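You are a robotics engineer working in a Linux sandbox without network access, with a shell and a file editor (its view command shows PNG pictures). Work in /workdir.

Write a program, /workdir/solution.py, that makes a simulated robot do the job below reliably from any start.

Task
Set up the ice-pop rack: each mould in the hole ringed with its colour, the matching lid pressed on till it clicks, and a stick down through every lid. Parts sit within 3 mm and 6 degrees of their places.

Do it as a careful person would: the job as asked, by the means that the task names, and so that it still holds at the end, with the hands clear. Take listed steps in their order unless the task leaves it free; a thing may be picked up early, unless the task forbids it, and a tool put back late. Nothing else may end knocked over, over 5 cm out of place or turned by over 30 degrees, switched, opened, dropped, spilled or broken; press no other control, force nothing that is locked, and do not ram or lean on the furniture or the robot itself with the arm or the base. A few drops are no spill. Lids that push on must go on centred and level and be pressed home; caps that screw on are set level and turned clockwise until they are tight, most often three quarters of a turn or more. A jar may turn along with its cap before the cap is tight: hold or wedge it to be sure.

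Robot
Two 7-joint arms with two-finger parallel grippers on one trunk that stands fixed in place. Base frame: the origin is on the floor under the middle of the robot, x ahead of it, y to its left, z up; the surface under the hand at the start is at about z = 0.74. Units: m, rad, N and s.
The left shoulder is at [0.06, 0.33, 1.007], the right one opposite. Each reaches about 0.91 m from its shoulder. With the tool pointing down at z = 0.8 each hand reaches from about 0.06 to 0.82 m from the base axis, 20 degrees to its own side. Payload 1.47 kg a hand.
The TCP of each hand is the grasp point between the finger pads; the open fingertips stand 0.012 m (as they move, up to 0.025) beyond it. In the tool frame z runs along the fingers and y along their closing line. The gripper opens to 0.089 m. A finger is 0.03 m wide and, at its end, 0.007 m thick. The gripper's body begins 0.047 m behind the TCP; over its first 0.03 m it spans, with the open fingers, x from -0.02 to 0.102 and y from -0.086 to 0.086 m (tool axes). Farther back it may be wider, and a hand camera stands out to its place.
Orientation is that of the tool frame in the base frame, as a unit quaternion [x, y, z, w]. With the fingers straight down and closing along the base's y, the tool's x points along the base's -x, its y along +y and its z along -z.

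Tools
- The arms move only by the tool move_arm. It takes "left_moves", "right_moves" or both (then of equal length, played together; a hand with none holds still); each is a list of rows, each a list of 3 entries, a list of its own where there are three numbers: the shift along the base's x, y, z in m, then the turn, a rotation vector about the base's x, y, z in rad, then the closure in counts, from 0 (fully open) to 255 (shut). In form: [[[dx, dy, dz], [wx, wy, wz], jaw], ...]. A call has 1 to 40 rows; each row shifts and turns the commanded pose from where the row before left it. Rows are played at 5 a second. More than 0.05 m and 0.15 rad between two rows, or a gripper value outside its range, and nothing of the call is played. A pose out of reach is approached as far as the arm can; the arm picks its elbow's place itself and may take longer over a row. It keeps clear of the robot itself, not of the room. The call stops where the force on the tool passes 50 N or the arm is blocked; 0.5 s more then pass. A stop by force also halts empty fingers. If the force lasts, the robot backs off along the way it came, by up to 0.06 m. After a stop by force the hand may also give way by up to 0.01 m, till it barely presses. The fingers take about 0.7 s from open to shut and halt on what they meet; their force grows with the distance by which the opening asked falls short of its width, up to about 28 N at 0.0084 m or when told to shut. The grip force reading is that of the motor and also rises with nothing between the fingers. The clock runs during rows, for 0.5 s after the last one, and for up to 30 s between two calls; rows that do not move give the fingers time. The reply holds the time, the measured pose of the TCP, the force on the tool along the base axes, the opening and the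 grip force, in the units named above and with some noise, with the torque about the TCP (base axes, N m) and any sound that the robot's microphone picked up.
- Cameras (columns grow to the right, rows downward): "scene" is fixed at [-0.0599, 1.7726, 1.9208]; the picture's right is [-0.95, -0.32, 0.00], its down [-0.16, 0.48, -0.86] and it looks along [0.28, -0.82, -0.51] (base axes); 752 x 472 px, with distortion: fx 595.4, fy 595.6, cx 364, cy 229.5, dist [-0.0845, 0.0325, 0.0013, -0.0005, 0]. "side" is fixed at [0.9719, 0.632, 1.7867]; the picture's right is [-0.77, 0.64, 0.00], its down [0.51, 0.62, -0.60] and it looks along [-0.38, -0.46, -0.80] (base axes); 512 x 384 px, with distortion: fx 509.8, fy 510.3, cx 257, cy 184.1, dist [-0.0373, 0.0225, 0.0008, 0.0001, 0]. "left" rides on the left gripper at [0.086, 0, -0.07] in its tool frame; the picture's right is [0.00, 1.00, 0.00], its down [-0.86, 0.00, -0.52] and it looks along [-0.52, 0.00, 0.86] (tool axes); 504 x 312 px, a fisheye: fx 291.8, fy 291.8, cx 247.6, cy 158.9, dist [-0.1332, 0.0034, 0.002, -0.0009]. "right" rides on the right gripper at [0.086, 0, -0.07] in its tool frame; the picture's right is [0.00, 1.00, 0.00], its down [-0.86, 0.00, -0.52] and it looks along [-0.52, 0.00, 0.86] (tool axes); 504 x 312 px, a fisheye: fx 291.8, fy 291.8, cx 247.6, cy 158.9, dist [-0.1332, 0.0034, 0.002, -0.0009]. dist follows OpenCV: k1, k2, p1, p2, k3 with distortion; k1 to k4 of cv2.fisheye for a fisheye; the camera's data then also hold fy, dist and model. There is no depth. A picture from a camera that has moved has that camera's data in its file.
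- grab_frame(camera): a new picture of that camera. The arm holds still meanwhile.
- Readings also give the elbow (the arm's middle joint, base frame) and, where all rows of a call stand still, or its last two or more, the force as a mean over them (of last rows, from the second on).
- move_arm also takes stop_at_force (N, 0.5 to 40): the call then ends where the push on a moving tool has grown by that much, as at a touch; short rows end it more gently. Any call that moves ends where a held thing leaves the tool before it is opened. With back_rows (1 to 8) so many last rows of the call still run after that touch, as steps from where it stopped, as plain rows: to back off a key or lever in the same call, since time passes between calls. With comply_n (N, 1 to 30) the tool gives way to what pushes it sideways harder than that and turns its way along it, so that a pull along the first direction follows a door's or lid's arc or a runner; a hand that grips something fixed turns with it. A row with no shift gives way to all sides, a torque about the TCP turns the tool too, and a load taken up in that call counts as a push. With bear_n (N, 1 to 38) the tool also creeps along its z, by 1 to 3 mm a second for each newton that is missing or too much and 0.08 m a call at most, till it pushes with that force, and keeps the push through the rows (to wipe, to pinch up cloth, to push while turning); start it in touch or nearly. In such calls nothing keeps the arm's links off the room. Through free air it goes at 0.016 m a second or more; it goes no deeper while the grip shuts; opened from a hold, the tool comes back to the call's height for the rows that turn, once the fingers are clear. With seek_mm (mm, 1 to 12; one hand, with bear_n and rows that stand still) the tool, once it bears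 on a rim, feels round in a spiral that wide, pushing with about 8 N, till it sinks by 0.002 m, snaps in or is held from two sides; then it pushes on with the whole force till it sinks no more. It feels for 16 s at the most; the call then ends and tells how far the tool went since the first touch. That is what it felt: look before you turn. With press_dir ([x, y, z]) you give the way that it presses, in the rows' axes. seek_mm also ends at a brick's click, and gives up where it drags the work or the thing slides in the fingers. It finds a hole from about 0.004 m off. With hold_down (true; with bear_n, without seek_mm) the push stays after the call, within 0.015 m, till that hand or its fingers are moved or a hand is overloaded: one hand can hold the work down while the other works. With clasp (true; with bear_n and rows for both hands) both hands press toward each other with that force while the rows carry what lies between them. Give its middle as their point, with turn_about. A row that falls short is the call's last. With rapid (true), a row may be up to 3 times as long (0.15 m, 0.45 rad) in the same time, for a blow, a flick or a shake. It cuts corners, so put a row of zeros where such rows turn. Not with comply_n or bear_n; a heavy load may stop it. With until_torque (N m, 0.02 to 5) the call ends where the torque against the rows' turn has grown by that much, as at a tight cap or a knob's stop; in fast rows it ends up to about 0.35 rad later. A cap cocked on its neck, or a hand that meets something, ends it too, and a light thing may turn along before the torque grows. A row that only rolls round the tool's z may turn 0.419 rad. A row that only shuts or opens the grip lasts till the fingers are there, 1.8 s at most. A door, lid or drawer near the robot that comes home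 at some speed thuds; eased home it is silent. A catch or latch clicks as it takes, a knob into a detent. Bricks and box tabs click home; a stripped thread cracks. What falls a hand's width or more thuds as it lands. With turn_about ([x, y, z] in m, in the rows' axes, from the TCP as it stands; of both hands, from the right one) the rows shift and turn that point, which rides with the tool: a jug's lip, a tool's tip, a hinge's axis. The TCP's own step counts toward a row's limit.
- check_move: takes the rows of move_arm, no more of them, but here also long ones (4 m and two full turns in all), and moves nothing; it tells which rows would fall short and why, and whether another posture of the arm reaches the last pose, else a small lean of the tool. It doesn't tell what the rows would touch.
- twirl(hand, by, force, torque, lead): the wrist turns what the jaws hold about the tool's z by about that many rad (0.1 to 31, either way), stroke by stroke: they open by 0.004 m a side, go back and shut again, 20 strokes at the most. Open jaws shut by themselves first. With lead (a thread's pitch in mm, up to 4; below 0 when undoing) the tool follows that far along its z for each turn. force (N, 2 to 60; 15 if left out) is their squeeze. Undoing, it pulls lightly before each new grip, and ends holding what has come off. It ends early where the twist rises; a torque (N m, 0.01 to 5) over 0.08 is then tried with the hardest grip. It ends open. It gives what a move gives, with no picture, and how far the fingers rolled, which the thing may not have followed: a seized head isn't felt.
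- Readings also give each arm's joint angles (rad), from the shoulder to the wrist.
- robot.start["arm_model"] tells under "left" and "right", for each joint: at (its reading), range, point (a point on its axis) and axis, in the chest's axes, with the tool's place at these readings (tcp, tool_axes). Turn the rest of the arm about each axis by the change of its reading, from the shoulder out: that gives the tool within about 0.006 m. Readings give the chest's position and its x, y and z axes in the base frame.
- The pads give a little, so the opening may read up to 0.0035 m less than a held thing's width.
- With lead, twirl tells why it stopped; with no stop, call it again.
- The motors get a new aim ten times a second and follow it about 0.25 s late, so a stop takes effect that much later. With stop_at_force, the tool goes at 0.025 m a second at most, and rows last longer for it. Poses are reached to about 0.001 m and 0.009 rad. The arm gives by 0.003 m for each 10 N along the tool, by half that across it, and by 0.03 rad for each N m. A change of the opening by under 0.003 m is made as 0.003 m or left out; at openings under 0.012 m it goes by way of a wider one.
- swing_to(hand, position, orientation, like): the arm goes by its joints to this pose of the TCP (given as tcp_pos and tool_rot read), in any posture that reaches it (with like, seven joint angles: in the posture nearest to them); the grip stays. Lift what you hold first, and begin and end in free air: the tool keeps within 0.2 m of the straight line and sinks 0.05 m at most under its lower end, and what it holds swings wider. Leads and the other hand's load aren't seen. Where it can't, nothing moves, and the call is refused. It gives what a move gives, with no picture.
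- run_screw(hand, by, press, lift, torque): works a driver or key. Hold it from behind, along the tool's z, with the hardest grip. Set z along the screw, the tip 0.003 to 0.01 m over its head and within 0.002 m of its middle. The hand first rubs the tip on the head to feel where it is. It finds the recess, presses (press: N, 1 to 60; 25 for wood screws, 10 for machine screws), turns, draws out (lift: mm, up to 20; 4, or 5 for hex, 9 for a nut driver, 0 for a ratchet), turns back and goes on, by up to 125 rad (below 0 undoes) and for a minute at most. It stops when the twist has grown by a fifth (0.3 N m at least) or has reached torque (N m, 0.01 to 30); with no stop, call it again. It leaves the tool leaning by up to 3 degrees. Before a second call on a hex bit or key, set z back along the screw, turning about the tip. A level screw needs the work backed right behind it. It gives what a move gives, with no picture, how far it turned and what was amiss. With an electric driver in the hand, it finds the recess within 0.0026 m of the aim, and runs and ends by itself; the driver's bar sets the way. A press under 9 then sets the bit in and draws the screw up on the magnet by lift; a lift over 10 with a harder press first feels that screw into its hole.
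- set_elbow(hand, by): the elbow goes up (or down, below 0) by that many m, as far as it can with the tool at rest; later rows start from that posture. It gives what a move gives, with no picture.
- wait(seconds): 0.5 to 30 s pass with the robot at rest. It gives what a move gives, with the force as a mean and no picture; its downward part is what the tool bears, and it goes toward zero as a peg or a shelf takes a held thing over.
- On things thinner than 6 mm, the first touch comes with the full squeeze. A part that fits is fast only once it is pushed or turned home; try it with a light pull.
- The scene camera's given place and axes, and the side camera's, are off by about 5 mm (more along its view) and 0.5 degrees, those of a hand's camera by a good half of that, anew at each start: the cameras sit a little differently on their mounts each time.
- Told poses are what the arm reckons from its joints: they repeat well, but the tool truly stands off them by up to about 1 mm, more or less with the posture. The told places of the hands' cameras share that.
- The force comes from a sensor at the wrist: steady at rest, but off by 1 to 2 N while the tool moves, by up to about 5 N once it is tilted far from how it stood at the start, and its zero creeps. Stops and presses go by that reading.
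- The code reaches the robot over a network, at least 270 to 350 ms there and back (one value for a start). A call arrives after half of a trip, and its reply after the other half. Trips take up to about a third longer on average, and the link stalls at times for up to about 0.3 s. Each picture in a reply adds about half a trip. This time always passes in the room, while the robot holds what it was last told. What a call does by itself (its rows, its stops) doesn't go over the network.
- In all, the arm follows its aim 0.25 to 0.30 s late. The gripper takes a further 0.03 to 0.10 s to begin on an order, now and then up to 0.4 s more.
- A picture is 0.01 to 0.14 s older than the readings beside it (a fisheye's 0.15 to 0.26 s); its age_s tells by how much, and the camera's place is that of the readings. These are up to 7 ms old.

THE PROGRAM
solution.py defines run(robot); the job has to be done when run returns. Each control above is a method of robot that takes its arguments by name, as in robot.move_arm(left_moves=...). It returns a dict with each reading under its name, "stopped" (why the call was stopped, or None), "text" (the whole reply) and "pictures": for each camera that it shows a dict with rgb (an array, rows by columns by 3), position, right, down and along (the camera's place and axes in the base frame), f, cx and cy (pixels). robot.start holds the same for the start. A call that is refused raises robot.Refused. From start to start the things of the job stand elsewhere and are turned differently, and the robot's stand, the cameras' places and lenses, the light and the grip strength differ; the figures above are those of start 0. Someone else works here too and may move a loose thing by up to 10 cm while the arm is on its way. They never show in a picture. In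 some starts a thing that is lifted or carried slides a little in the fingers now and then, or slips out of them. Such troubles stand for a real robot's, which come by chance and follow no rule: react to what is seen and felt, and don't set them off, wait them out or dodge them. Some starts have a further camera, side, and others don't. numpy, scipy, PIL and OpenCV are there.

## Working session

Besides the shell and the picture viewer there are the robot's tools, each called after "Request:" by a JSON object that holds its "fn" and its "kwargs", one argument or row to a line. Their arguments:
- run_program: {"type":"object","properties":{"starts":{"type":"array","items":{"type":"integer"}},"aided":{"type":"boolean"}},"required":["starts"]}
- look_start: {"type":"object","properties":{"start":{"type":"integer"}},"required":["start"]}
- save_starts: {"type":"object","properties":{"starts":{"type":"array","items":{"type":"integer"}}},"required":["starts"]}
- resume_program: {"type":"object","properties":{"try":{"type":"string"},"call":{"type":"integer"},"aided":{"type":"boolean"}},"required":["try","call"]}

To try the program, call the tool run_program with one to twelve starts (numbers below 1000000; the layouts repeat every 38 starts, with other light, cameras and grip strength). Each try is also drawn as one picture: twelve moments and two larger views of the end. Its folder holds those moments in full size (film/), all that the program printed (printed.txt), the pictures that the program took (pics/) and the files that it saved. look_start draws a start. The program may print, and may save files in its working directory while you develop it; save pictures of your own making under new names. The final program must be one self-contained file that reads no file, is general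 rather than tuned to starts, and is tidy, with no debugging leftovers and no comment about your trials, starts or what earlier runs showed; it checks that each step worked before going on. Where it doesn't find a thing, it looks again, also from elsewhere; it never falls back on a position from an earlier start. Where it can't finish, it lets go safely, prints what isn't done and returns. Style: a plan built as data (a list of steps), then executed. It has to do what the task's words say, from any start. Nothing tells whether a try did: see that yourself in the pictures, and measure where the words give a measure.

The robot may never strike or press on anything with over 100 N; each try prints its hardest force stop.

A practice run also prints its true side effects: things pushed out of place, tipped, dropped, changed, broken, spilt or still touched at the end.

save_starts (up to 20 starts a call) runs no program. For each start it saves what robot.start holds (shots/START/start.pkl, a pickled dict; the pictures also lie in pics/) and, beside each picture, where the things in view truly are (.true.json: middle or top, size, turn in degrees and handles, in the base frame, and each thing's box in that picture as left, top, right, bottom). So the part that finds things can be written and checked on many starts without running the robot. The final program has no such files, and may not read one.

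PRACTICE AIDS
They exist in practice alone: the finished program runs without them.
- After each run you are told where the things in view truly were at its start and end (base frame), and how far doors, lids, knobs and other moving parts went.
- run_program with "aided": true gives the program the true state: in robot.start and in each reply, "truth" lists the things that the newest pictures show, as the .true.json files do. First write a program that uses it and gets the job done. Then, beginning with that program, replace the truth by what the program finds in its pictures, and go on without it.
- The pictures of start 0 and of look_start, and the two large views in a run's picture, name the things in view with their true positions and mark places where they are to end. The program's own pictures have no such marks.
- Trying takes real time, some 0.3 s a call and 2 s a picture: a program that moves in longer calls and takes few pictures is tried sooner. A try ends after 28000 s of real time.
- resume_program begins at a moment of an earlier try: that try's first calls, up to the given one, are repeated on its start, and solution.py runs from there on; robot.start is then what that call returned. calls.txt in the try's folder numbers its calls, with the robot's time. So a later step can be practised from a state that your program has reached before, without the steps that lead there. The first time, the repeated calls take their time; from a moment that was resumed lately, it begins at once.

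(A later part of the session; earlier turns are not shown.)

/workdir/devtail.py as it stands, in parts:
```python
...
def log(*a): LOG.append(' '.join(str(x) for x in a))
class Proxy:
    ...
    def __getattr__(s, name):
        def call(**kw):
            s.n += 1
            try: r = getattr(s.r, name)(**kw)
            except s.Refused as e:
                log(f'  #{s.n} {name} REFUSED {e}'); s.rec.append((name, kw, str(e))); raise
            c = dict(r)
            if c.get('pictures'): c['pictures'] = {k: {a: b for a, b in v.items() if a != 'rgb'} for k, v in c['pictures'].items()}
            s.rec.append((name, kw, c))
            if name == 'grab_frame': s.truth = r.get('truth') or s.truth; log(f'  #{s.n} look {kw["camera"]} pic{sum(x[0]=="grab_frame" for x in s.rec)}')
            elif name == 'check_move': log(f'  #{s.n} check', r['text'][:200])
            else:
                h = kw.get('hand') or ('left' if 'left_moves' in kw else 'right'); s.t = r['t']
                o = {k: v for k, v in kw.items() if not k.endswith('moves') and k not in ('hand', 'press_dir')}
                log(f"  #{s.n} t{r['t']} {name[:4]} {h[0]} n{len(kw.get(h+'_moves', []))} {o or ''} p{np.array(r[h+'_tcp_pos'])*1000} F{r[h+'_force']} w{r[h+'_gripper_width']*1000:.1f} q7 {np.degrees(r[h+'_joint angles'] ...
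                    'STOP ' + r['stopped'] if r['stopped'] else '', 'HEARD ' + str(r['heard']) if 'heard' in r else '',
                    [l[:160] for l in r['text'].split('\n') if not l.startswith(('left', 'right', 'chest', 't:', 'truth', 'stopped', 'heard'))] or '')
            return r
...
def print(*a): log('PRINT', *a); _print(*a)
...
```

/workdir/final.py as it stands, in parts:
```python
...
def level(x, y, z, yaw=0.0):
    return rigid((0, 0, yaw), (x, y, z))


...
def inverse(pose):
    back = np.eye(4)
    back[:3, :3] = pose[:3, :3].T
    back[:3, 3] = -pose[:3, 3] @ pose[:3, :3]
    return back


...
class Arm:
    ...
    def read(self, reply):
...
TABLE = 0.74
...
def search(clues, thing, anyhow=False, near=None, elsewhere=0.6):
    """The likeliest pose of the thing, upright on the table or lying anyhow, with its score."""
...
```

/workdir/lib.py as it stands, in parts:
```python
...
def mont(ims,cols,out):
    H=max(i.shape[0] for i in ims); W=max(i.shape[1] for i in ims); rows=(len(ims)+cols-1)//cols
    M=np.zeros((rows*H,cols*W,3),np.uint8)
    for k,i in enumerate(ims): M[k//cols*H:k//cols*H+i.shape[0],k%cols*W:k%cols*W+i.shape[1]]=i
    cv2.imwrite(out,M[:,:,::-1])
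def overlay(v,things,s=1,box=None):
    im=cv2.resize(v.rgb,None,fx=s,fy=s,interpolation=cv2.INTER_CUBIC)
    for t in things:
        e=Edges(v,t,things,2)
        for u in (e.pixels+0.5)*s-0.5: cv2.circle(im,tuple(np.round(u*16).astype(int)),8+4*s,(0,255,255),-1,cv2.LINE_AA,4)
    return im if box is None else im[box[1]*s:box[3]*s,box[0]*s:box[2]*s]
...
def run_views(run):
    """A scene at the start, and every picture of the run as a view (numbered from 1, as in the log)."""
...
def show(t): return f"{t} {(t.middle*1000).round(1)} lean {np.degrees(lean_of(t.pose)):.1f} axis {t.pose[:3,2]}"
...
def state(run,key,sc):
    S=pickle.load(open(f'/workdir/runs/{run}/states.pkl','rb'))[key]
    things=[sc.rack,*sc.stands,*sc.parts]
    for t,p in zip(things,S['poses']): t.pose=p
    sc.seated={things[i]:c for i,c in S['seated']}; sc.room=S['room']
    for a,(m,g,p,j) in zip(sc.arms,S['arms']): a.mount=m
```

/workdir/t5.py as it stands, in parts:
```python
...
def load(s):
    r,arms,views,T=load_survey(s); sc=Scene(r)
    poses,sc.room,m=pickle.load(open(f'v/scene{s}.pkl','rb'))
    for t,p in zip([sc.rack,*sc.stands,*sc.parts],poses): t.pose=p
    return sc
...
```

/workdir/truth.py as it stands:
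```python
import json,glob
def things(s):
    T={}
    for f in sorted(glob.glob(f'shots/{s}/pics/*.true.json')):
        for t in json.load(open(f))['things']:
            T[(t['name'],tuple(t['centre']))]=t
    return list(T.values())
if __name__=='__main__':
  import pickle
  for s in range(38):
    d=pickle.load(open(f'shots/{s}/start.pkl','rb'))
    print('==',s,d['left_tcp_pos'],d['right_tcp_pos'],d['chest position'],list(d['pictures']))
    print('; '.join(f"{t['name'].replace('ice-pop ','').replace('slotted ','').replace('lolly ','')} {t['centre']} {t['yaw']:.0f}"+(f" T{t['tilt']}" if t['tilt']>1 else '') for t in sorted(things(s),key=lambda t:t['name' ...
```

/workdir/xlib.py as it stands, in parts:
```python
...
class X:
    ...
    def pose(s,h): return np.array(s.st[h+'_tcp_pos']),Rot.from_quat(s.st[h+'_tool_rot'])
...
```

```bash
cd /workdir && sed -i "s/if not l.startswith(('left', 'right', 'chest', 't:', 'truth', 'stopped', 'heard'))/if not l.startswith(('left', 'right', 'chest', 't:', 'truth', 'stopped', 'heard', 'head pan'))/" devtail.py; sed -n '262,283p;318,385p' runs/035_start121/log.txt | sed "s/\['head pan.*//" | cut -c1-170; cat lib.py; ls runs/035_start121/pics | sed -n 40,46p
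```

```text
  #169 t368.9 move r n6  p[348.4 266.9 820.7] F[0.1, 0.6, -0.2] w52.8 q7 9 el1.21   
  #170 look right pic40
    load yellow lid slid 2.1 [350.9 270.5 801.5] yaw 150.6 lean 0.7 
  #171 t371.1 move r n3  p[348.3 266.4 818.8] F[0.1, 0.5, -0.1] w52.8 q7 9 el1.21   
  #172 t372.5 move r n3  p[347.6 267.1 818.7] F[0.0, 0.3, 0.0] w52.8 q7 9 el1.21   
  #173 t375.6 move r n11 {'stop_at_force': 3.0} p[347.4 266.5 772.5] F[0.0, 0.4, 0.0] w52.8 q7 10 el1.19   
  #174 t377.1 move r n5 {'stop_at_force': 2.5} p[347.2 266.8 771.6] F[0.0, 0.3, 0.1] w52.8 q7 10 el1.19 STOP stopped in row 3 (right hand): the force on the tool changed 
  #175 t379.1 move r n3  p[347.3 266.7 771.6] F[0.0, 0.2, -0.1] w67.3 q7 10 el1.19   
  #176 t381.0 move r n5  p[347.3 266.9 846.4] F[0.1, 0.3, 0.2] w67.3 q7 9 el1.22   
PICK yellow lid [350.  270.  749.5] yaw 150.0 lean 0.0 by right lean +0>-0 w 0.0535 cost 0.8 to yellow
  #177 t382.8 move r n4  p[347.7 266.5 925.6] F[-0.1, 0.3, 0.0] w67.3 q7 8 el1.24   
  #178 t386.0 move r n12  p[349.9 270.1 924.2] F[0.0, 0.1, 0.2] w67.3 q7 48 el1.18   
  #179 t387.9 move r n5  p[349.6 270.3 839.4] F[0.1, 0.0, 0.0] w67.3 q7 49 el1.17   
  #180 look right pic41
    refine yellow lid 0.72 (e 0.77) [347.5 269.6 750. ] yaw 149.6 lean 0.0 moved [-2.5 -0.4  0.5] 
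  #181 t390.1 move r n4  p[347.8 268.7 795.1] F[0.1, 0.1, 0.1] w67.3 q7 49 el1.16   
  #182 look right pic42
    refine yellow lid 0.79 (e 0.84) [347.7 269.3 750.5] yaw 149.3 lean 0.0 moved [ 0.1 -0.3  0.5] 
  #183 t392.9 move r n6 {'stop_at_force': 4.0} p[348.  269.1 764.5] F[0.1, 0.1, 0.3] w67.3 q7 49 el1.14   
  #184 t394.5 move r n3  p[348.  270.7 767.1] F[-0.2, 0.4, 3.4] w53.6 q7 49 el1.15   
  #185 t396.1 move r n4  p[347.8 269.6 796.8] F[0.0, 0.0, 0.0] w53.6 q7 49 el1.16   
  #186 t397.6 move r n3  p[348.  271.1 799.3] F[-0.2, -0.2, -0.1] w53.6 q7 49 el1.16   
  #215 look left pic48
  #216 t474.5 move l n17  p[ 580.2  150.  1050.1] F[0.1, 0.2, 0.1] w88.7 q7 58 el1.28   
  #217 look left pic49
  #218 t479.7 move l n19  p[ 560.1  149.7 1050.2] F[0.2, 0.2, 0.1] w88.7 q7 -31 el1.28   
  #219 look left pic50
  #220 t484.9 move l n19  p[ 579.8  170.4 1049.7] F[0.0, 0.2, -0.1] w88.7 q7 -122 el1.28   
  #221 look left pic51
    track grey rack True e 0.83 moved [1.3 0.3 2.1] 
    track wood stand True e 0.79 moved [0.3 1.2 2. ] 
    track wood stand True e 0.80 moved [-0.2 -0.5  1.7] 
    refine yellow lid 0.47 (e 0.53) [475.3 -88.8 824. ] yaw -170.4 lean 0.4 moved [ 0.8 -6.5 -0.1] 
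    refine red lid 0.77 (e 0.82) [629.7 122.  752. ] yaw 23.6 lean 0.3 moved [ 0.2 -0.6  0.8] 
    refine orange lid 0.81 (e 0.86) [ 631.4 -449.6  750.4] yaw -164.1 lean 0.1 moved [0.8 0.5 0.4] 
    refine white lid 0.69 (e 0.78) [674.5 342.7 751.8] yaw -152.6 lean 0.3 moved [-0.2 -1.2  0.1] 
    refine purple lid 0.83 (e 0.87) [469.6 219.8 749.6] yaw -69.5 lean 0.1 moved [-0.1 -1.1 -0.2] 
HUNT yellow lid
  #222 t491.1 move l n18  p[ 379.5  519.9 1049.5] F[0.1, 0.3, -0.2] w88.7 q7 -93 el1.30   
  #223 t495.1 move r n16  p[ 482.9 -128.   925. ] F[0.0, 0.0, 0.2] w88.7 q7 106 el1.30   
  #224 look right pic52
  #225 t500.9 move r n22  p[510.2 -68.4 924.8] F[-0.2, 0.2, 0.1] w88.7 q7 2 el1.28   
  #226 look right pic53
  #227 t506.4 move r n21  p[444.8 -63.8 925.2] F[-0.1, 0.0, 0.0] w88.7 q7 -104 el1.30   
  #228 look right pic54
    search yellow lid 0.74 [ 487.4 -107.6  823.7] yaw 142.7 lean 34.8 
    polish yellow lid 0.74 [ 487.4 -107.6  823.7] yaw 143.1 lean 34.8 
    refine green lid 0.82 (e 0.84) [ 552.8 -102.9  826.9] yaw -13.2 lean 0.9 moved [-0.7 -1.1  0.2] 
    refine red mould 0.67 (e 0.70) [399.7 -62.2 788. ] yaw 166.0 lean 4.1 moved [ 1.3  1.1 -0.8] 
    refine orange mould 0.67 (e 0.71) [ 534.8 -178.5  788.1] yaw 16.2 lean 3.8 moved [ 0.3  0.8 -1. ] 
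    refine white mould 0.53 (e 0.75) [ 457.2 -159.8  785.7] yaw -133.9 lean 2.0 moved [ 0.4  0.4 -3.2] 
    refine purple mould 0.69 (e 0.73) [ 381.2 -140.5  788.3] yaw -43.8 lean 3.9 moved [ 2.1  0.5 -0.5] 
SURVEYED missing [] seated 7 cpu 100
PICK yellow lid [ 487.4 -107.6  823.7] yaw 143.1 lean 34.8 by right lean -55>-26 w 0.0535 cost 79.8 to table @64
  #229 t531.9 move r n36  p[ 485.3 -101.5  925.3] F[-0.5, -1.2, 0.7] w68.0 q7 136 el1.26   
  #230 t533.5 move r n4 {'stop_at_force': 6.0} p[ 484.4 -101.3  912.1] F[-0.5, -1.3, 1.0] w68.0 q7 137 el1.26   
  #231 look right pic55
    refine yellow lid 0.81 (e 0.87) [ 487.1 -109.8  824.1] yaw 143.6 lean 34.8 moved [-0.3 -2.2  0.4] 
  #232 t536.9 move r n10 {'stop_at_force': 6.0} p[ 484.  -103.8  867.8] F[-0.5, -1.2, 0.9] w68.0 q7 141 el1.24   
  #233 look right pic56
    refine yellow lid 0.76 (e 0.81) [ 487.1 -109.7  824.2] yaw 143.5 lean 34.8 moved [-0.  0.  0.] 
  #234 t539.8 move r n6 {'stop_at_force': 4.0} p[ 484.7 -102.3  841.3] F[-1.1, -1.1, 0.9] w68.0 q7 143 el1.23 STOP stopped in row 6 (right hand): the force on the tool ch
  #235 t541.4 move r n3  p[ 484.9 -102.3  841.4] F[-0.5, -1.2, 0.7] w53.2 q7 143 el1.23   
  #236 t543.3 move r n5  p[ 484.7 -102.6  888.1] F[-0.5, -1.4, 0.6] w53.2 q7 139 el1.25   
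SETDOWN yellow lid
  #237 t550.1 move r n30  p[390.7  91.9 931.6] F[0.2, 0.7, -0.7] w53.2 q7 -51 el1.30   
  #238 t551.8 move r n4  p[390.4  91.9 871.2] F[0.1, 0.7, -0.6] w53.2 q7 -55 el1.29   
  #239 look right pic57
    load yellow lid slid 0.7 [390.5  90.2 852.3] yaw -52.8 lean 64.3 
  #240 t554.0 move r n3  p[390.2  91.6 872.8] F[0.0, 0.6, -0.8] w53.2 q7 -56 el1.29   
  #241 t555.4 move r n3  p[390.1  91.8 871.5] F[0.1, 0.7, -0.8] w53.2 q7 -54 el1.29   
  #242 t558.4 move r n11 {'stop_at_force': 3.0} p[389.4  91.4 825.8] F[0.0, 0.7, -0.7] w53.2 q7 -59 el1.27   
  #243 t560.3 move r n5 {'stop_at_force': 2.5} p[390.6  92.4 818.7] F[0.1, 0.5, -0.5] w53.2 q7 -59 el1.27   
  #244 t561.9 move r n3  p[390.6  92.4 818.8] F[0.1, 0.6, -0.4] w67.3 q7 -59 el1.27   
  #245 t563.7 move r n5  p[389.9  92.2 894.1] F[0.1, 0.6, -0.5] w67.3 q7 -53 el1.29   
HUNT yellow lid
  #246 t568.8 move r n21  p[ 380.8 -521.  1050. ] F[0.0, 0.0, -0.1] w67.3 q7 -49 el1.30   
  #247 t573.2 move l n18  p[357.8  67.1 925. ] F[-0.3, 0.4, 0.0] w88.7 q7 -116 el1.30   
  #248 look left pic58
  #249 t579.0 move l n22  p[422.1  67.3 924.6] F[-0.4, 0.4, 0.0] w88.7 q7 -3 el1.30   
  #250 look left pic59
  #251 t584.5 move l n21  p[401.2 128.3 925.2] F[-0.2, 0.2, 0.2] w88.7 q7 79 el1.27   
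  #252 t586.1 set_ l n0 {'by': 0.04586823507899717} p[401.3 128.4 924.9] F[-0.4, 0.4, 0.0] w88.7 q7 95 el1.30   
  #253 look left pic60
    search yellow lid 0.75 [381.4  41.7 749.8] yaw 111.8 lean 0.1 
    polish yellow lid 0.74 [381.4  41.7 749.8] yaw -68.3 lean 0.2 
PICK yellow lid [381.4  41.7 749.8] yaw -68.3 lean 0.2 by right lean +0>-0 w 0.0535 cost 1.0 to yellow
  #254 t602.5 move l n16  p[ 380.3  520.4 1050.6] F[-0.4, 0.2, 0.1] w88.7 q7 87 el1.30   
  #255 t607.4 move r n20  p[380.1  42.  925.2] F[-0.2, 0.1, -0.1] w67.3 q7 -14 el1.29   
  #256 t609.2 move r n5  p[381.7  41.  839.1] F[-0.2, 0.0, 0.0] w67.3 q7 -10 el1.28   
import os; os.environ['OMP_NUM_THREADS']='1'; os.environ['OPENBLAS_NUM_THREADS']='1'
import glob,pickle,time,sys
for _f in sorted(glob.glob('/workdir/src/[0-8]*.py')): exec(compile(open(_f).read(),_f,'exec'))
np.set_printoptions(suppress=True,linewidth=200,precision=2)
from truth import things as true_things
class FakeRobot: pass
def load_survey(s,run='007'):
    d=pickle.load(open(f'/workdir/runs/{run}_start{s}/survey.pkl','rb'))
    r=FakeRobot(); r.start=dict(d['start']); r.start['pictures']={v['side']:v['pic'] for v in d['views'][:2]}
    arms={h:Arm(r,h) for h in('left','right')}; arms['left'].other=arms['right']; arms['right'].other=arms['left']; views=[]; T={}
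    for v in d['views']:
        a=arms[v['side']]; a.pose=v['pose']; a.opening=v['opening']; a.fingers=finger_shape(round(a.opening*1000)); a.other.pose=level(0,0,5); views.append(View(v['pic'],a)); views[-1].rgb=v['pic']['rgb']
        for t in v['truth'] or []: T[(t['name'],tuple(t['centre']))]=t
    return r,arms,views,list(T.values())
def mont(ims,cols,out):
    H=max(i.shape[0] for i in ims); W=max(i.shape[1] for i in ims); rows=(len(ims)+cols-1)//cols
    M=np.zeros((rows*H,cols*W,3),np.uint8)
    for k,i in enumerate(ims): M[k//cols*H:k//cols*H+i.shape[0],k%cols*W:k%cols*W+i.shape[1]]=i
    cv2.imwrite(out,M[:,:,::-1])
def overlay(v,things,s=1,box=None):
    im=cv2.resize(v.rgb,None,fx=s,fy=s,interpolation=cv2.INTER_CUBIC)
    for t in things:
        e=Edges(v,t,things,2)
        for u in (e.pixels+0.5)*s-0.5: cv2.circle(im,tuple(np.round(u*16).astype(int)),8+4*s,(0,255,255),-1,cv2.LINE_AA,4)
    return im if box is None else im[box[1]*s:box[3]*s,box[0]*s:box[2]*s]
def load_scene(s):
    r,arms,views,T=load_survey(s); sc=Scene(r)
    for v in views: v.arm=sc.arms[v.arm.side=='right']
    return sc,views,T

from PIL import Image
def load_run(run):
    """start, list of calls with pictures put back."""
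    st,rec=pickle.load(open(f'/workdir/runs/{run}/rec.pkl','rb'))
    files=[f for f in sorted(glob.glob(f'/workdir/runs/{run}/pics/*.png'),key=lambda f:int(os.path.basename(f).split('_')[0])) if not os.path.basename(f).startswith('000')]
    byn={}
    for f in files: byn.setdefault(int(os.path.basename(f).split('_')[0]),[]).append(f)
    grabs=[(kw,r) for n,kw,r in rec if n=='grab_frame']
    files=files[len(files)-len(grabs):]
    for f in sorted(glob.glob(f"/workdir/runs/*_{run.split('_')[1]}/rec.pkl")):
        if 'arm_model' in st and 'left' in st['pictures'] and 'right' in st['pictures']: break
        st=pickle.load(open(f,'rb'))[0]
    for (kw,r),f in zip(grabs,files): r['pictures'][kw['camera']]['rgb']=np.array(Image.open(f).convert('RGB')); r['file']=f
    return st,rec
def run_views(run):
    """A scene at the start, and every picture of the run as a view (numbered from 1, as in the log)."""
    st,rec=load_run(run); r=FakeRobot(); r.start=st; sc=Scene(r); arms={a.side:a for a in sc.arms}
    first=[View(st['pictures'][a.side],a) for a in sc.arms]; views=[None]
    for v,a in zip(first,sc.arms): v.rgb=st['pictures'][a.side]['rgb']
    for n,kw,rep in rec:
        if isinstance(rep,str) or n=='check_move': continue
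        if n=='grab_frame':
            p=rep['pictures'][kw['camera']]; v=View(p,arms[kw['camera']]); v.rgb=p['rgb']; v.truth=rep.get('truth'); views.append(v)
        else:
            for a in sc.arms: a.read(rep)
    return sc,first,views
def show(t): return f"{t} {(t.middle*1000).round(1)} lean {np.degrees(lean_of(t.pose)):.1f} axis {t.pose[:3,2]}"
def saved_scene(s):
    r,arms,views,T=load_survey(s); sc=Scene(r)
    poses,sc.room,mounts=pickle.load(open(f'/workdir/v/sceneB{s}.pkl','rb'))
    old=pickle.load(open(f'/workdir/v/scene{s}.pkl','rb'))[0]
    for t,p,o in zip([sc.rack,*sc.stands,*sc.parts],poses.values(),old): t.pose=p if p is not None else o
    return sc
def tell(r):
    a,b=r.start@inverse(r.hold),r.goal@inverse(r.hold)
    L=lambda t:'%+.0f'%(np.degrees(np.arccos(-t[2,2].clip(-1,1)))*(1 if t[2,0]<0 else -1))
    return f"{r.arm.side[0]}{L(a)}>{L(b)}{'s' if r.grip.skims else ''}{'' if r.colour else '@%.0f'%np.degrees(lean_of(r.goal))}:{r.cost:.0f}"
def state(run,key,sc):
    S=pickle.load(open(f'/workdir/runs/{run}/states.pkl','rb'))[key]
    things=[sc.rack,*sc.stands,*sc.parts]
    for t,p in zip(things,S['poses']): t.pose=p
    sc.seated={things[i]:c for i,c in S['seated']}; sc.room=S['room']
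    for a,(m,g,p,j) in zip(sc.arms,S['arms']): a.mount=m
075_right.png
080_right.json
080_right.png
082_right.json
082_right.png
091_right.json
091_right.png
```

```bash
cd /workdir && cat > t37.py <<'EOF'
from lib import *
run='035_start121'
sc,first,views=run_views(run); state(run,('lid','yellow'),sc)
st,rec=pickle.load(open(f'runs/{run}/rec.pkl','rb'))
arm=sc.arms[1]; arm.read(rec[184-1][2]); lid=sc.lids['yellow']
lid.pose=level(0.3477,0.2693,TABLE,np.radians(149.3)); print(show(lid))
hold=inverse(arm.pose)@lid.pose
arm.read(rec[188-1][2]); lid.pose=arm.pose@hold; print(show(lid))
v=views[43]
ims=[overlay(v,[lid,sc.rack],3,(130,60,380,260)),cv2.resize(v.rgb,None,fx=3,fy=3,interpolation=cv2.INTER_CUBIC)[180:780,390:1140]]
mont(ims,2,'v/a.png')
EOF
python t37.py
```

```text
yellow lid [347.7 269.3 749.5] lean 0.0 axis [0. 0. 1.]
yellow lid [475.8 -83.6 847.3] lean 0.8 axis [-0.01  0.    1.  ]
```

View /workdir/v/a.png

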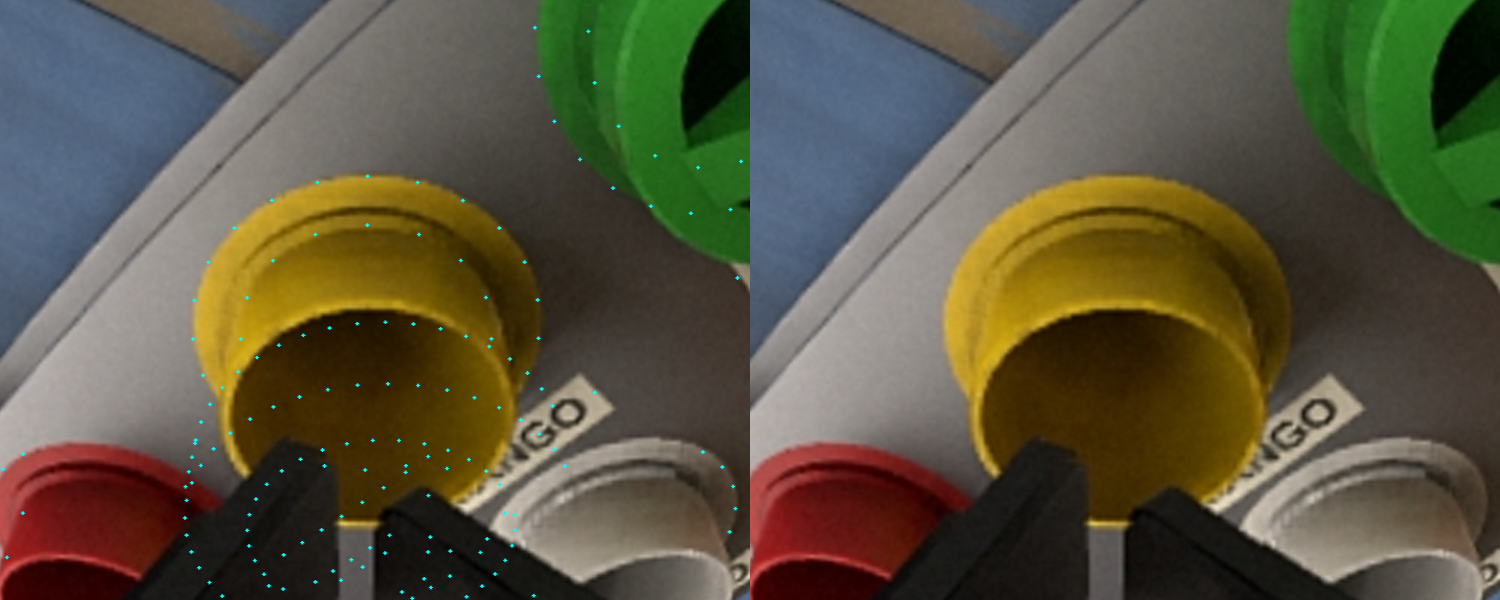

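```bash
cd /workdir && ls runs/035_start121/pics/*.png | wc -l; ls runs/035_start121/pics | grep png | sed -n '38,52p'; grep -c " look " runs/035_start121/log.txt; sed -n '183,192p' runs/035_start121/calls.txt | cut -c1-200; cat >> t37.py <<'EOF'
ims=[views[k].rgb for k in (40,42,43)]+[np.array(Image.open(f).convert('RGB')) for f in sorted(glob.glob(f'runs/{run}/pics/18[0-9]*.png'))]
mont(ims,3,'v/a.png')
for k in range(183,194): print(k, rec[k-1][0], rec[k-1][2].get('right_gripper_width'), rec[k-1][2].get('right_grip_force'), rec[k-1][2].get('file'))
EOF
python t37.py
```

```text
141
169_right.png
171_right.png
179_right.png
192_right.png
196_right.png
198_right.png
204_right.png
215_right.png
217_right.png
225_right.png
242_right.png
244_right.png
246_right.png
248_right.png
254_left.png
137
183 392.9 s move_arm
184 394.5 s move_arm
185 396.1 s move_arm
186 397.6 s move_arm
187 402.0 s move_arm
188 403.9 s move_arm
189 404.2 s grab_frame
190 406.4 s move_arm
191 407.9 s move_arm
192 410.3 s move_arm
yellow lid [347.7 269.3 749.5] lean 0.0 axis [0. 0. 1.]
yellow lid [475.8 -83.6 847.3] lean 0.8 axis [-0.01  0.    1.  ]
183 move_arm 0.0673 0.0 None
184 move_arm 0.0536 25.9 None
185 move_arm 0.0536 25.5 None
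186 move_arm 0.0536 25.7 None
187 move_arm 0.05 15.3 None
188 move_arm 0.05 15.0 None
189 grab_frame None None None
190 move_arm 0.05 15.4 None
191 move_arm 0.05 15.1 None
192 move_arm 0.05 15.0 None
193 move_arm 0.0676 0.0 None
```

View /workdir/v/a.png

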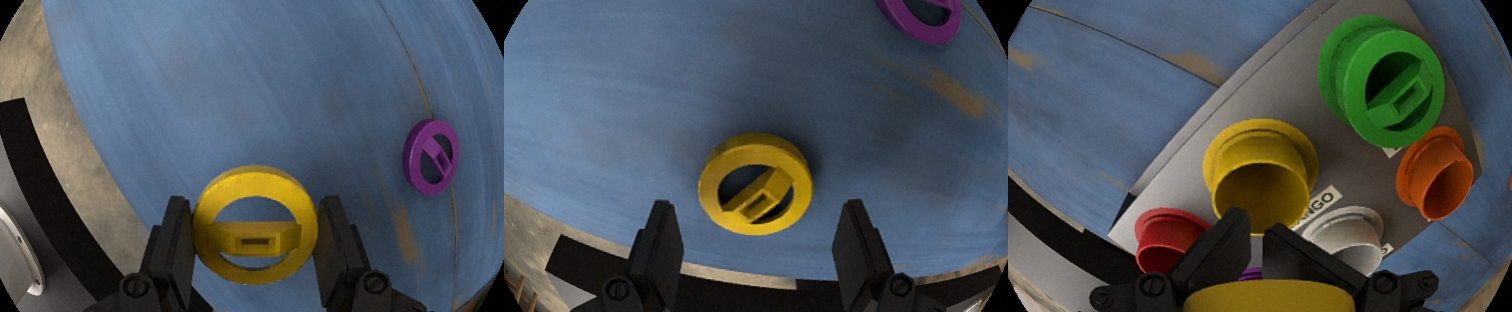

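```bash
cd /workdir && cat > t38.py <<'EOF'
import re,glob,collections
out=collections.defaultdict(list)
for f in sorted(glob.glob('runs/03[015]_*/log.txt')):
    L=open(f).read().split('\n'); part=None; grasp=None
    lastw=None; hist=[]
    for i,l in enumerate(L):
        m=re.search(r' w(\d+\.\d) ',l)
        if l.startswith('PICK'): part=l.split()[2]; hist=[]; side=re.search('by (\w)',l).group(1)
        if m and part and re.search(r'(move|set_) '+side,l): hist.append(float(m.group(1)))
        if l.startswith(('PUT','SETDOWN')) and hist: grasp=hist[-2]
        if l.strip().startswith('load'):
            sl=float(re.search(r'slid (\S+)',l).group(1))
            out[part].append((round(hist[-1]-grasp,1),sl,f.split('/')[1],i+1))
for k,v in out.items():
    print(k,len(v),'dw',sorted(v)[:5],sorted(v)[-3:]); print('   slid',sorted(v,key=lambda t:-t[1])[:10])
EOF
python t38.py; cat src/35_fit.py
```

```text
mould 136 dw [(-0.7, 0.9, '030_start107', 67), (-0.6, 2.7, '031_start120', 246), (-0.3, 1.2, '035_start121', 123), (-0.2, 0.8, '035_start123', 201), (-0.2, 2.7, '031_start116', 258)] [(0.0, 3.0, '035_start127', 179), (0.0, 3.2, '035_start125', 176), (0.0, 3.5, '030_start104', 202)]
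   slid [(0.0, 3.5, '030_start104', 202), (0.0, 3.2, '035_start125', 176), (0.0, 3.0, '035_start127', 179), (0.0, 2.9, '031_start119', 200), (0.0, 2.9, '035_start121', 176), (0.0, 2.8, '031_start104', 95), (0.0, 2.7, '031_start104', 148), (-0.2, 2.7, '031_start116', 258), (-0.6, 2.7, '031_start120', 246), (0.0, 2.7, '035_start121', 148)]
lid 140 dw [(-3.6, 5.6, '035_start121', 289), (0.0, 0.2, '035_start121', 403), (0.0, 0.2, '035_start121', 508), (0.0, 0.3, '030_start114', 361), (0.0, 0.3, '031_start118', 372)] [(0.0, 5.5, '035_start121', 468), (0.0, 7.2, '031_start115', 490), (0.0, 8.5, '035_start123', 439)]
   slid [(0.0, 8.5, '035_start123', 439), (0.0, 7.2, '031_start115', 490), (-3.6, 5.6, '035_start121', 289), (0.0, 5.5, '035_start121', 468), (0.0, 4.1, '031_start116', 601), (0.0, 4.1, '035_start128', 264), (0.0, 2.9, '031_start104', 226), (0.0, 2.9, '031_start112', 293), (0.0, 2.8, '031_start118', 222), (0.0, 2.6, '031_start112', 379)]
stick 133 dw [(0.0, 0.1, '030_start107', 415), (0.0, 0.1, '035_start123', 479), (0.0, 0.2, '035_start126', 553), (0.0, 0.3, '030_start106', 545), (0.0, 0.3, '031_start117', 524)] [(0.0, 5.2, '031_start116', 989), (0.0, 6.6, '035_start124', 503), (0.0, 6.9, '031_start118', 494)]
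   slid [(0.0, 6.9, '031_start118', 494), (0.0, 6.6, '035_start124', 503), (0.0, 5.2, '031_start116', 989), (0.0, 4.9, '035_start126', 516), (0.0, 4.4, '031_start116', 957), (0.0, 4.3, '035_start126', 418), (0.0, 4.2, '035_start122', 489), (0.0, 4.1, '031_start112', 443), (0.0, 4.0, '030_start114', 640), (0.0, 3.9, '035_start127', 618)]
# ----------------------------------------------------------------- fitting models to edges

# How far a pose may be off: a column for each way that it can turn (rows 0 to 2) or shift (rows 3 to 5).
RESTING = np.diag([0.001, 0.001, 0.1, 0.003, 0.003, 0.0003])
LOOSE = np.diag([0.1, 0.1, 0.1, 0.003, 0.003, 0.003])
SLIGHT = np.diag([0.002, 0.002, 0.008, 0.0015, 0.0015, 0.0007])
MOUNT_SPREAD = np.diag([0.006, 0.006, 0.006, 0.003, 0.003, 0.005])
POSTURE_SPREAD = 0.0005
FAINT_EDGE = 3.5


class Edges:
    """A thing's visible edge points in one view, with the picture's contrast along a short line across each."""

    STEP = 0.25

    def __init__(self, view, thing, others, reach):
        pose, shape = thing.pose, thing.shape
        points, tangents = shape.outline(carry(inverse(pose), view.eye))
        points, tangents = carry(pose, points), tangents @ pose[:3, :3].T
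        pixels = view.project(points)
        normals = unit(view.project(points + 1e-4 * tangents) - pixels)[:, ::-1] * (-1, 1)
        seen = view.sees(points, [thing] + [other for other in others if other is not thing])
        if shape.contour_only:
            sides = [first_hit([(shape, pose)], view.eye, view.rays(pixels + side * normals)) for side in (-0.1, 0.1)]
            seen &= np.isinf(sides[0] + sides[1])
        self.view, self.thing, self.reach, self.count = view, thing, reach, int(seen.sum())
        self.points, self.pixels, self.normals = points[seen], pixels[seen], normals[seen]
        moved = view.project(self.points[:, None] + 1e-4 * np.eye(3)) - self.pixels[:, None]
        self.slopes = dot(moved, self.normals[:, None]) / 1e-4
        steps = np.arange(-reach - 1, reach + 1.01, self.STEP)
        self.offsets, self.contrast = steps[2:-2], np.zeros((self.count, len(steps) - 4))
        if self.count:
            colours = view.sample(self.pixels[:, None] + steps[:, None] * self.normals[:, None])
            self.contrast = norm(colours[:, 4:] - colours[:, :-4])

    def motion(self, centre):
        """How many pixels each point moves across its edge for a twist about the centre."""
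        return np.hstack([np.cross(self.points - centre, self.slopes), self.slopes])

    def matches(self):
        """For each point, the offset of the likeliest edge in the picture, and whether there is one."""
        before, here, after = self.contrast[:, :-2], self.contrast[:, 1:-1], self.contrast[:, 2:]
        peak = (here >= before) & (here > after) & (here > FAINT_EDGE)
        merit = peak * np.sqrt(here) / (1 + (self.offsets[1:-1] / self.reach) ** 2)
        best = np.arange(self.count), merit.argmax(1)
        between = (before - after)[best] / np.minimum((before - 2 * here + after)[best], -1e-6) / 2
        return self.offsets[1:-1][best[1]] + self.STEP * between, peak[best]

    def merit(self, twists):
        """How much contrast the points would lie on after each of the twists."""
        moved = self.motion(self.thing.middle) @ twists.T
        index = np.clip(np.round((moved - self.offsets[0]) / self.STEP).astype(int), 0, len(self.offsets) - 1)
        contrast = np.take_along_axis(self.contrast, index, axis=1)
        return np.sum(contrast / (contrast + 15), axis=0)


def facing(views, thing):
    """The views whose field takes in some of the thing."""
    return [view for view in views if view.inside(view.project(carry(thing.pose, thing.shape.corners))).any()]


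def snap(views, thing, others, spread, reach=10):
    """Jumps to the best of many poses drawn from the spread; gives the mean contrast that its edges lie on."""
    sets = [Edges(view, thing, others, reach) for view in facing(views, thing)]
    draws = np.random.default_rng(0).standard_normal((3, 500, 6)) @ spread.T
    best, merit = np.zeros(6), 0.0
    for draw, scale in zip(draws, (1.0, 0.5, 0.2)):
        twists = np.vstack([best, best + scale * draw])
        merits = sum((edges.merit(twists) for edges in sets), np.zeros(len(twists)))
        best, merit = twists[merits.argmax()], merits.max()
    thing.pose = twisted(thing.pose, best, thing.middle)
    return merit / (sum(edges.count for edges in sets) + 10)


def adjust(views, spreads, others, reaches=(3, 2, 1.5, 1.5), arms=()):
    """Moves things (the keys of spreads) till their edges lie on those in the views; likewise the arms' cameras."""
    columns = {key: slice(6 * i, 6 * i + 6) for i, key in enumerate([*spreads, *arms, *(views if arms else [])])}
    total = np.zeros(6 * len(columns))
    for reach in reaches:
        rows, offsets = [np.zeros((0, len(total)))], [np.zeros(0)]
        for thing, spread in spreads.items():
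            for view in facing(views, thing):
                edges = Edges(view, thing, others, reach)
                offset, found = edges.matches()
                row = np.zeros((edges.count, len(total)))
                row[:, columns[thing]] = edges.motion(thing.middle) @ spread
                if arms:
                    axes = np.kron(np.eye(2), view.camera[:3, :3])
                    row[:, columns[view.arm]] = -edges.motion(view.eye) @ axes @ MOUNT_SPREAD
                    row[:, columns[view]][:, 3:] = -edges.slopes * POSTURE_SPREAD
                rows.append(row[found])
                offsets.append(offset[found])
        rows, offsets, step = np.vstack(rows), np.concatenate(offsets), np.zeros(len(total))
        for softness in reach, reach / 2, reach / 4, reach / 4:
            weighted = rows.T / (1 + ((offsets - rows @ step) / softness) ** 2)
            step = np.linalg.solve(weighted @ rows + np.eye(len(total)), weighted @ offsets - total)
        total += step
        for thing, spread in spreads.items():
            thing.pose = twisted(thing.pose, spread @ step[columns[thing]], thing.middle)
        for arm in arms:
            arm.mount = arm.mount @ rigid(*np.split(MOUNT_SPREAD @ step[columns[arm]], 2))
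        for view in views if arms else []:
            view.tool = shifted(view.tool, POSTURE_SPREAD * step[columns[view]][3:])


def edge_support(views, thing, others, unseen=0.0):
    """The share of the thing's visible edge points that the pictures bear out; tends to unseen if few are visible."""
    hits, count = 20 * unseen, 10 + 10 * unseen
    for view in facing(views, thing):
        edges = Edges(view, thing, others, 2)
        offset, found = edges.matches()
        hits += np.sum(found & (abs(offset) < 1))
        count += edges.count
    return hits / count


def colour_support(views, thing, others):
    """The share of the thing's visible surface that has its colour, less the share of its surroundings that has."""
    tally = np.zeros((2, 2))
    others = [other for other in others if other is not thing]
    for view in facing(views, thing):
        outline = view.silhouette(thing.shape, thing.pose)
        low, high = np.maximum(outline.min(0) - 6, 0), np.minimum(outline.max(0) + 6, view.size - 1)
        step = max(1.0, np.sqrt(cv2.contourArea(outline) / 300))
        pixels = np.dstack(np.meshgrid(*map(np.arange, low, high, (step, step)))).reshape(-1, 2)
        pixels = pixels[view.lookup(view.usable, pixels)]
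        rays = view.rays(pixels)
        own, cover = first_hit([(thing.shape, thing.pose)], view.eye, rays), view.depth(others, rays)
        gap = -np.array([cv2.pointPolygonTest(outline, tuple(pixel), True) for pixel in pixels])
        coloured = view.lookup(view.mask(thing.colour), pixels)
        for row, chosen in zip(tally, (own < cover, (gap > 2) & (gap < 6) & np.isinf(cover))):
            row += coloured[chosen].sum(), chosen.sum()
    shares = tally[:, 0] / (tally[:, 1] + 15)
    return shares[0] - 0.7 * shares[1]


def support(views, thing, others):
    """How well the views bear out the thing at its pose (0 to 1)."""
    return edge_support(views, thing, others) * max(colour_support(views, thing, others), 0)


def shows_stick(view, place):
    """Whether a stick stands out of a lid there: a band that is even in itself and differs from both its sides."""
    across = unit(np.cross(place[:3, 3] - view.eye, UP))
    line, shares = carry(place, np.outer(np.linspace(0.085, 0.107, 12), UP)), []
    for offset in np.linspace(-0.003, 0.003, 7):
        left, band, right = (view.sample(view.project(line + (offset + side) * across)[None])[0]
                             for side in (-0.0065, 0, 0.0065))
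        tone = np.median(band, axis=0)
        shares.append(np.mean(np.minimum(norm(left - tone), norm(right - tone)) > 2 * norm(band - tone) + 10))
    return max(shares) > 0.65

/workdir/t38.py:8: SyntaxWarning: invalid escape sequence '\w'
  if l.startswith('PICK'): part=l.split()[2]; hist=[]; side=re.search('by (\w)',l).group(1)
```

```bash
cd /workdir && f(){ sed -n "$2" runs/$1/log.txt | sed "s/\['head pan.*//; s/STOP stopped in row.*asked/STOPF/" | cut -c1-150; echo; }; f 035_start123 '425,452p'; f 035_start121 '464,480p'; f 031_start115 '486,505p'
```

```text
  #285 t677.5 move r n5  p[458.1 220.1 839.6] F[0.2, 0.1, 0.5] w68.0 q7 -12 el1.14   
  #286 look right pic66
    refine purple lid 0.71 (e 0.77) [459.  220.1 749.8] yaw -144.9 lean 0.1 moved [ 1.4 -0.4  0.2] 
  #287 t679.6 move r n4  p[458.7 220.5 794.9] F[0.0, 0.1, 0.3] w68.0 q7 -10 el1.12   
  #288 look right pic67
    refine purple lid 0.72 (e 0.76) [459.  220.2 750.1] yaw -144.5 lean 0.1 moved [-0.1  0.1  0.3] 
  #289 t682.3 move r n7 {'stop_at_force': 4.0} p[459.  220.2 764.7] F[0.1, 0.0, 0.2] w68.0 q7 -10 el1.11   
  #290 t684.2 move r n3  p[459.  220.2 764.9] F[0.0, 0.0, 0.1] w53.5 q7 -10 el1.11   
  #291 t685.8 move r n4  p[458.7 220.1 796.9] F[0.0, -0.2, 0.1] w53.5 q7 -10 el1.12   
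PUT purple lid
  #292 t690.1 move r n17  p[370.7  12.7 924.2] F[0.4, 0.0, -0.1] w53.5 q7 30 el1.30   
  #293 t691.9 move r n5  p[370.2  11.3 863.4] F[0.1, 0.0, 0.3] w53.5 q7 34 el1.29   
  #294 look right pic68
    track grey rack True e 0.86 moved [0.4 0.  0.7] 
    load purple lid slid 8.5 [371.2  11.2 856.5] yaw 154.6 lean 0.9 
  #295 t694.2 move r n3  p[369.5  12.3 854.7] F[0.0, 0.1, 0.2] w53.5 q7 36 el1.29   
  #296 t695.6 move r n3  p[369.2  13.4 843.7] F[0.3, 0.1, 0.0] w53.5 q7 37 el1.28   
  #297 t697.1 move r n3  p[370.3  12.3 843.9] F[0.1, 0.1, -0.1] w53.5 q7 37 el1.28   
  #298 t698.5 move r n3  p[369.3  12.3 844.7] F[0.3, 0.1, 0.0] w53.5 q7 37 el1.29   
  #299 t700.9 move r n8 {'stop_at_force': 3.0} p[369.9  12.3 834.3] F[0.1, 0.1, 0.9] w53.5 q7 37 el1.28 STOPF; the commanded pose now lies on the row'
  #300 t702.5 move r n3  p[369.9  12.2 834.3] F[0.2, 0.0, 0.2] w67.5 q7 37 el1.28   
  #301 t704.2 move r n4  p[370.5  11.8 863. ] F[0.0, 0.0, 0.3] w67.5 q7 35 el1.29   
  #302 t706.0 move r n3  p[370.5  11.8 862.9] F[-0.1, 0.0, 0.1] w40.5 q7 35 el1.29   
  #303 t708.1 move r n7 {'stop_at_force': 3.0} p[370.5  12.9 852.5] F[0.5, 0.1, 1.2] w40.5 q7 36 el1.29 STOPF; the commanded pose now lies on the row'
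  #304 t711.1 move r n27 {'stop_at_force': 18} p[370.9  12.6 851.4] F[0.9, -0.4, 1.7] w41.3 q7 36 el1.29 STOPF; the commanded pose now lies on the row
  #305 t713.0 move r n5  p[370.3  12.4 925.7] F[0.3, -0.2, 0.3] w40.5 q7 30 el1.30   
  #306 look right pic69
    track grey rack True e 0.88 moved [0.2 0.2 0. ] 

  #312 t721.3 move r n16  p[ 531.1 -180.   924.6] F[-0.2, -0.1, -0.2] w53.6 q7 77 el1.29   
  #313 t723.1 move r n5  p[ 530.5 -180.6  863.3] F[0.0, -0.1, -0.3] w53.6 q7 77 el1.28   
  #314 look right pic73
    track grey rack True e 0.73 moved [ 1.9  1.5 -0.3] 
    load orange lid slid 5.5 [ 530.  -180.6  852.1] yaw 165.3 lean 1.0 
  #315 t725.5 move r n3  p[ 533.4 -178.8  859.1] F[-0.3, 0.0, -0.2] w53.6 q7 76 el1.28   
  #316 look right pic74
    track grey rack True e 0.72 moved [-0.   0.1  0.1] 
    load orange lid slid 0.3 [ 532.7 -178.9  847.9] yaw 166.7 lean 0.2 
  #317 t727.9 move r n3  p[ 534.1 -179.6  847. ] F[-0.1, -0.1, -0.3] w53.6 q7 76 el1.28   
  #318 t729.4 move r n3  p[ 534.2 -179.2  847.1] F[-0.1, -0.2, -0.3] w53.6 q7 77 el1.28   
  #319 t730.8 move r n3  p[ 533.6 -178.9  847.2] F[-0.3, 0.0, -0.3] w53.6 q7 76 el1.28   
  #320 t732.5 move r n7 {'stop_at_force': 3.0} p[ 534.2 -179.3  843.7] F[-0.3, -0.2, -0.1] w53.6 q7 76 el1.28 STOPF; the commanded pose now lies on th
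  #321 t735.8 move r n8 {'bear_n': 10, 'seek_mm': 4} p[ 534.3 -179.6  837.4] F[-0.6, -0.5, 1.7] w53.6 q7 76 el1.28 STOP stopped in row 8 (right hand):
  #322 t737.5 move r n3  p[ 534.4 -179.5  837.5] F[-0.2, -0.2, 0.0] w67.6 q7 76 el1.28   
  #323 t738.9 move r n3  p[ 532.8 -179.6  862.4] F[-0.2, -0.1, -0.2] w67.6 q7 77 el1.28   
  #324 t740.7 move r n3  p[ 532.9 -179.6  862.3] F[-0.4, -0.1, 0.0] w40.5 q7 77 el1.28   

  #314 t744.5 move l n21  p[ 508.7 -112.7  924.3] F[0.2, 0.1, -0.2] w53.6 q7 97 el1.22   ['stops so far: 1, the hardest at 50 N']
  #315 t746.4 move l n5  p[ 508.2 -113.2  863.5] F[0.0, -0.1, 0.0] w53.6 q7 98 el1.20   ['stops so far: 1, the hardest at 50 N']
  #316 look left pic81
    track grey rack True e 0.85 moved [ 0.2  1.9 -0.3] 
    load purple lid slid 7.2 [ 509.5 -112.5  854.6] yaw -91.7 lean 0.9 
  #317 t748.6 move l n3  p[ 507.5 -112.9  856.5] F[0.1, -0.2, 0.2] w53.6 q7 97 el1.20   ['stops so far: 1, the hardest at 50 N']
  #318 t750.0 move l n3  p[ 507.6 -112.8  845.4] F[0.3, -0.1, -0.1] w53.6 q7 97 el1.20   ['stops so far: 1, the hardest at 50 N']
  #319 t752.3 move l n7 {'stop_at_force': 3.0} p[ 508.  -112.8  835.7] F[0.0, -0.2, 0.2] w53.6 q7 98 el1.19 STOPF; the commanded pose now lies on the 
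  #320 t753.9 move l n3  p[ 508.1 -112.8  835.7] F[0.1, -0.3, 0.1] w67.7 q7 98 el1.19   ['stops so far: 1, the hardest at 50 N']
  #321 t755.5 move l n4  p[ 508.5 -111.9  862.6] F[0.2, -0.2, 0.0] w67.7 q7 98 el1.20   ['stops so far: 1, the hardest at 50 N']
  #322 t757.1 move l n3  p[ 508.5 -111.9  862.5] F[0.1, -0.2, 0.1] w40.8 q7 98 el1.20   ['stops so far: 1, the hardest at 50 N']
  #323 t759.2 move l n7 {'stop_at_force': 3.0} p[ 508.7 -112.3  851.6] F[0.1, -0.2, 0.8] w40.8 q7 98 el1.20 STOPF; the commanded pose now lies on the 
  #324 t763.0 move l n27 {'stop_at_force': 18} p[ 509.1 -112.7  851.6] F[-0.4, 0.3, 2.8] w40.8 q7 98 el1.20 STOPF; the commanded pose now lies on the 
  #325 t768.6 move l n27 {'stop_at_force': 30} p[ 509.8 -113.1  850.3] F[0.2, -0.1, 2.9] w40.4 q7 98 el1.20 STOPF; the commanded pose now lies on the 
  #326 t770.4 move l n5  p[ 508.4 -112.1  924.3] F[-0.1, -0.3, 0.0] w40.4 q7 96 el1.22   ['stops so far: 1, the hardest at 50 N']
  #327 look left pic82
    track grey rack True e 0.91 moved [ 0.  -0.3 -0.2] 
    refine purple lid 0.77 (e 0.82) [ 509.2 -110.9  826.7] yaw -92.9 lean 0.5 moved [0.9 1.3 2.1] 
PICK wood stick [ 671.8 -263.7  806.2] yaw -90.0 lean 0.1 by right lean +0>-0 w 0.002 cost 0.3 to green
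  #328 t776.9 move l n22  p[ 378.8  519.9 1051.2] F[0.0, -0.2, -0.2] w40.4 q7 92 el1.30   ['stops so far: 1, the hardest at 50 N']
```

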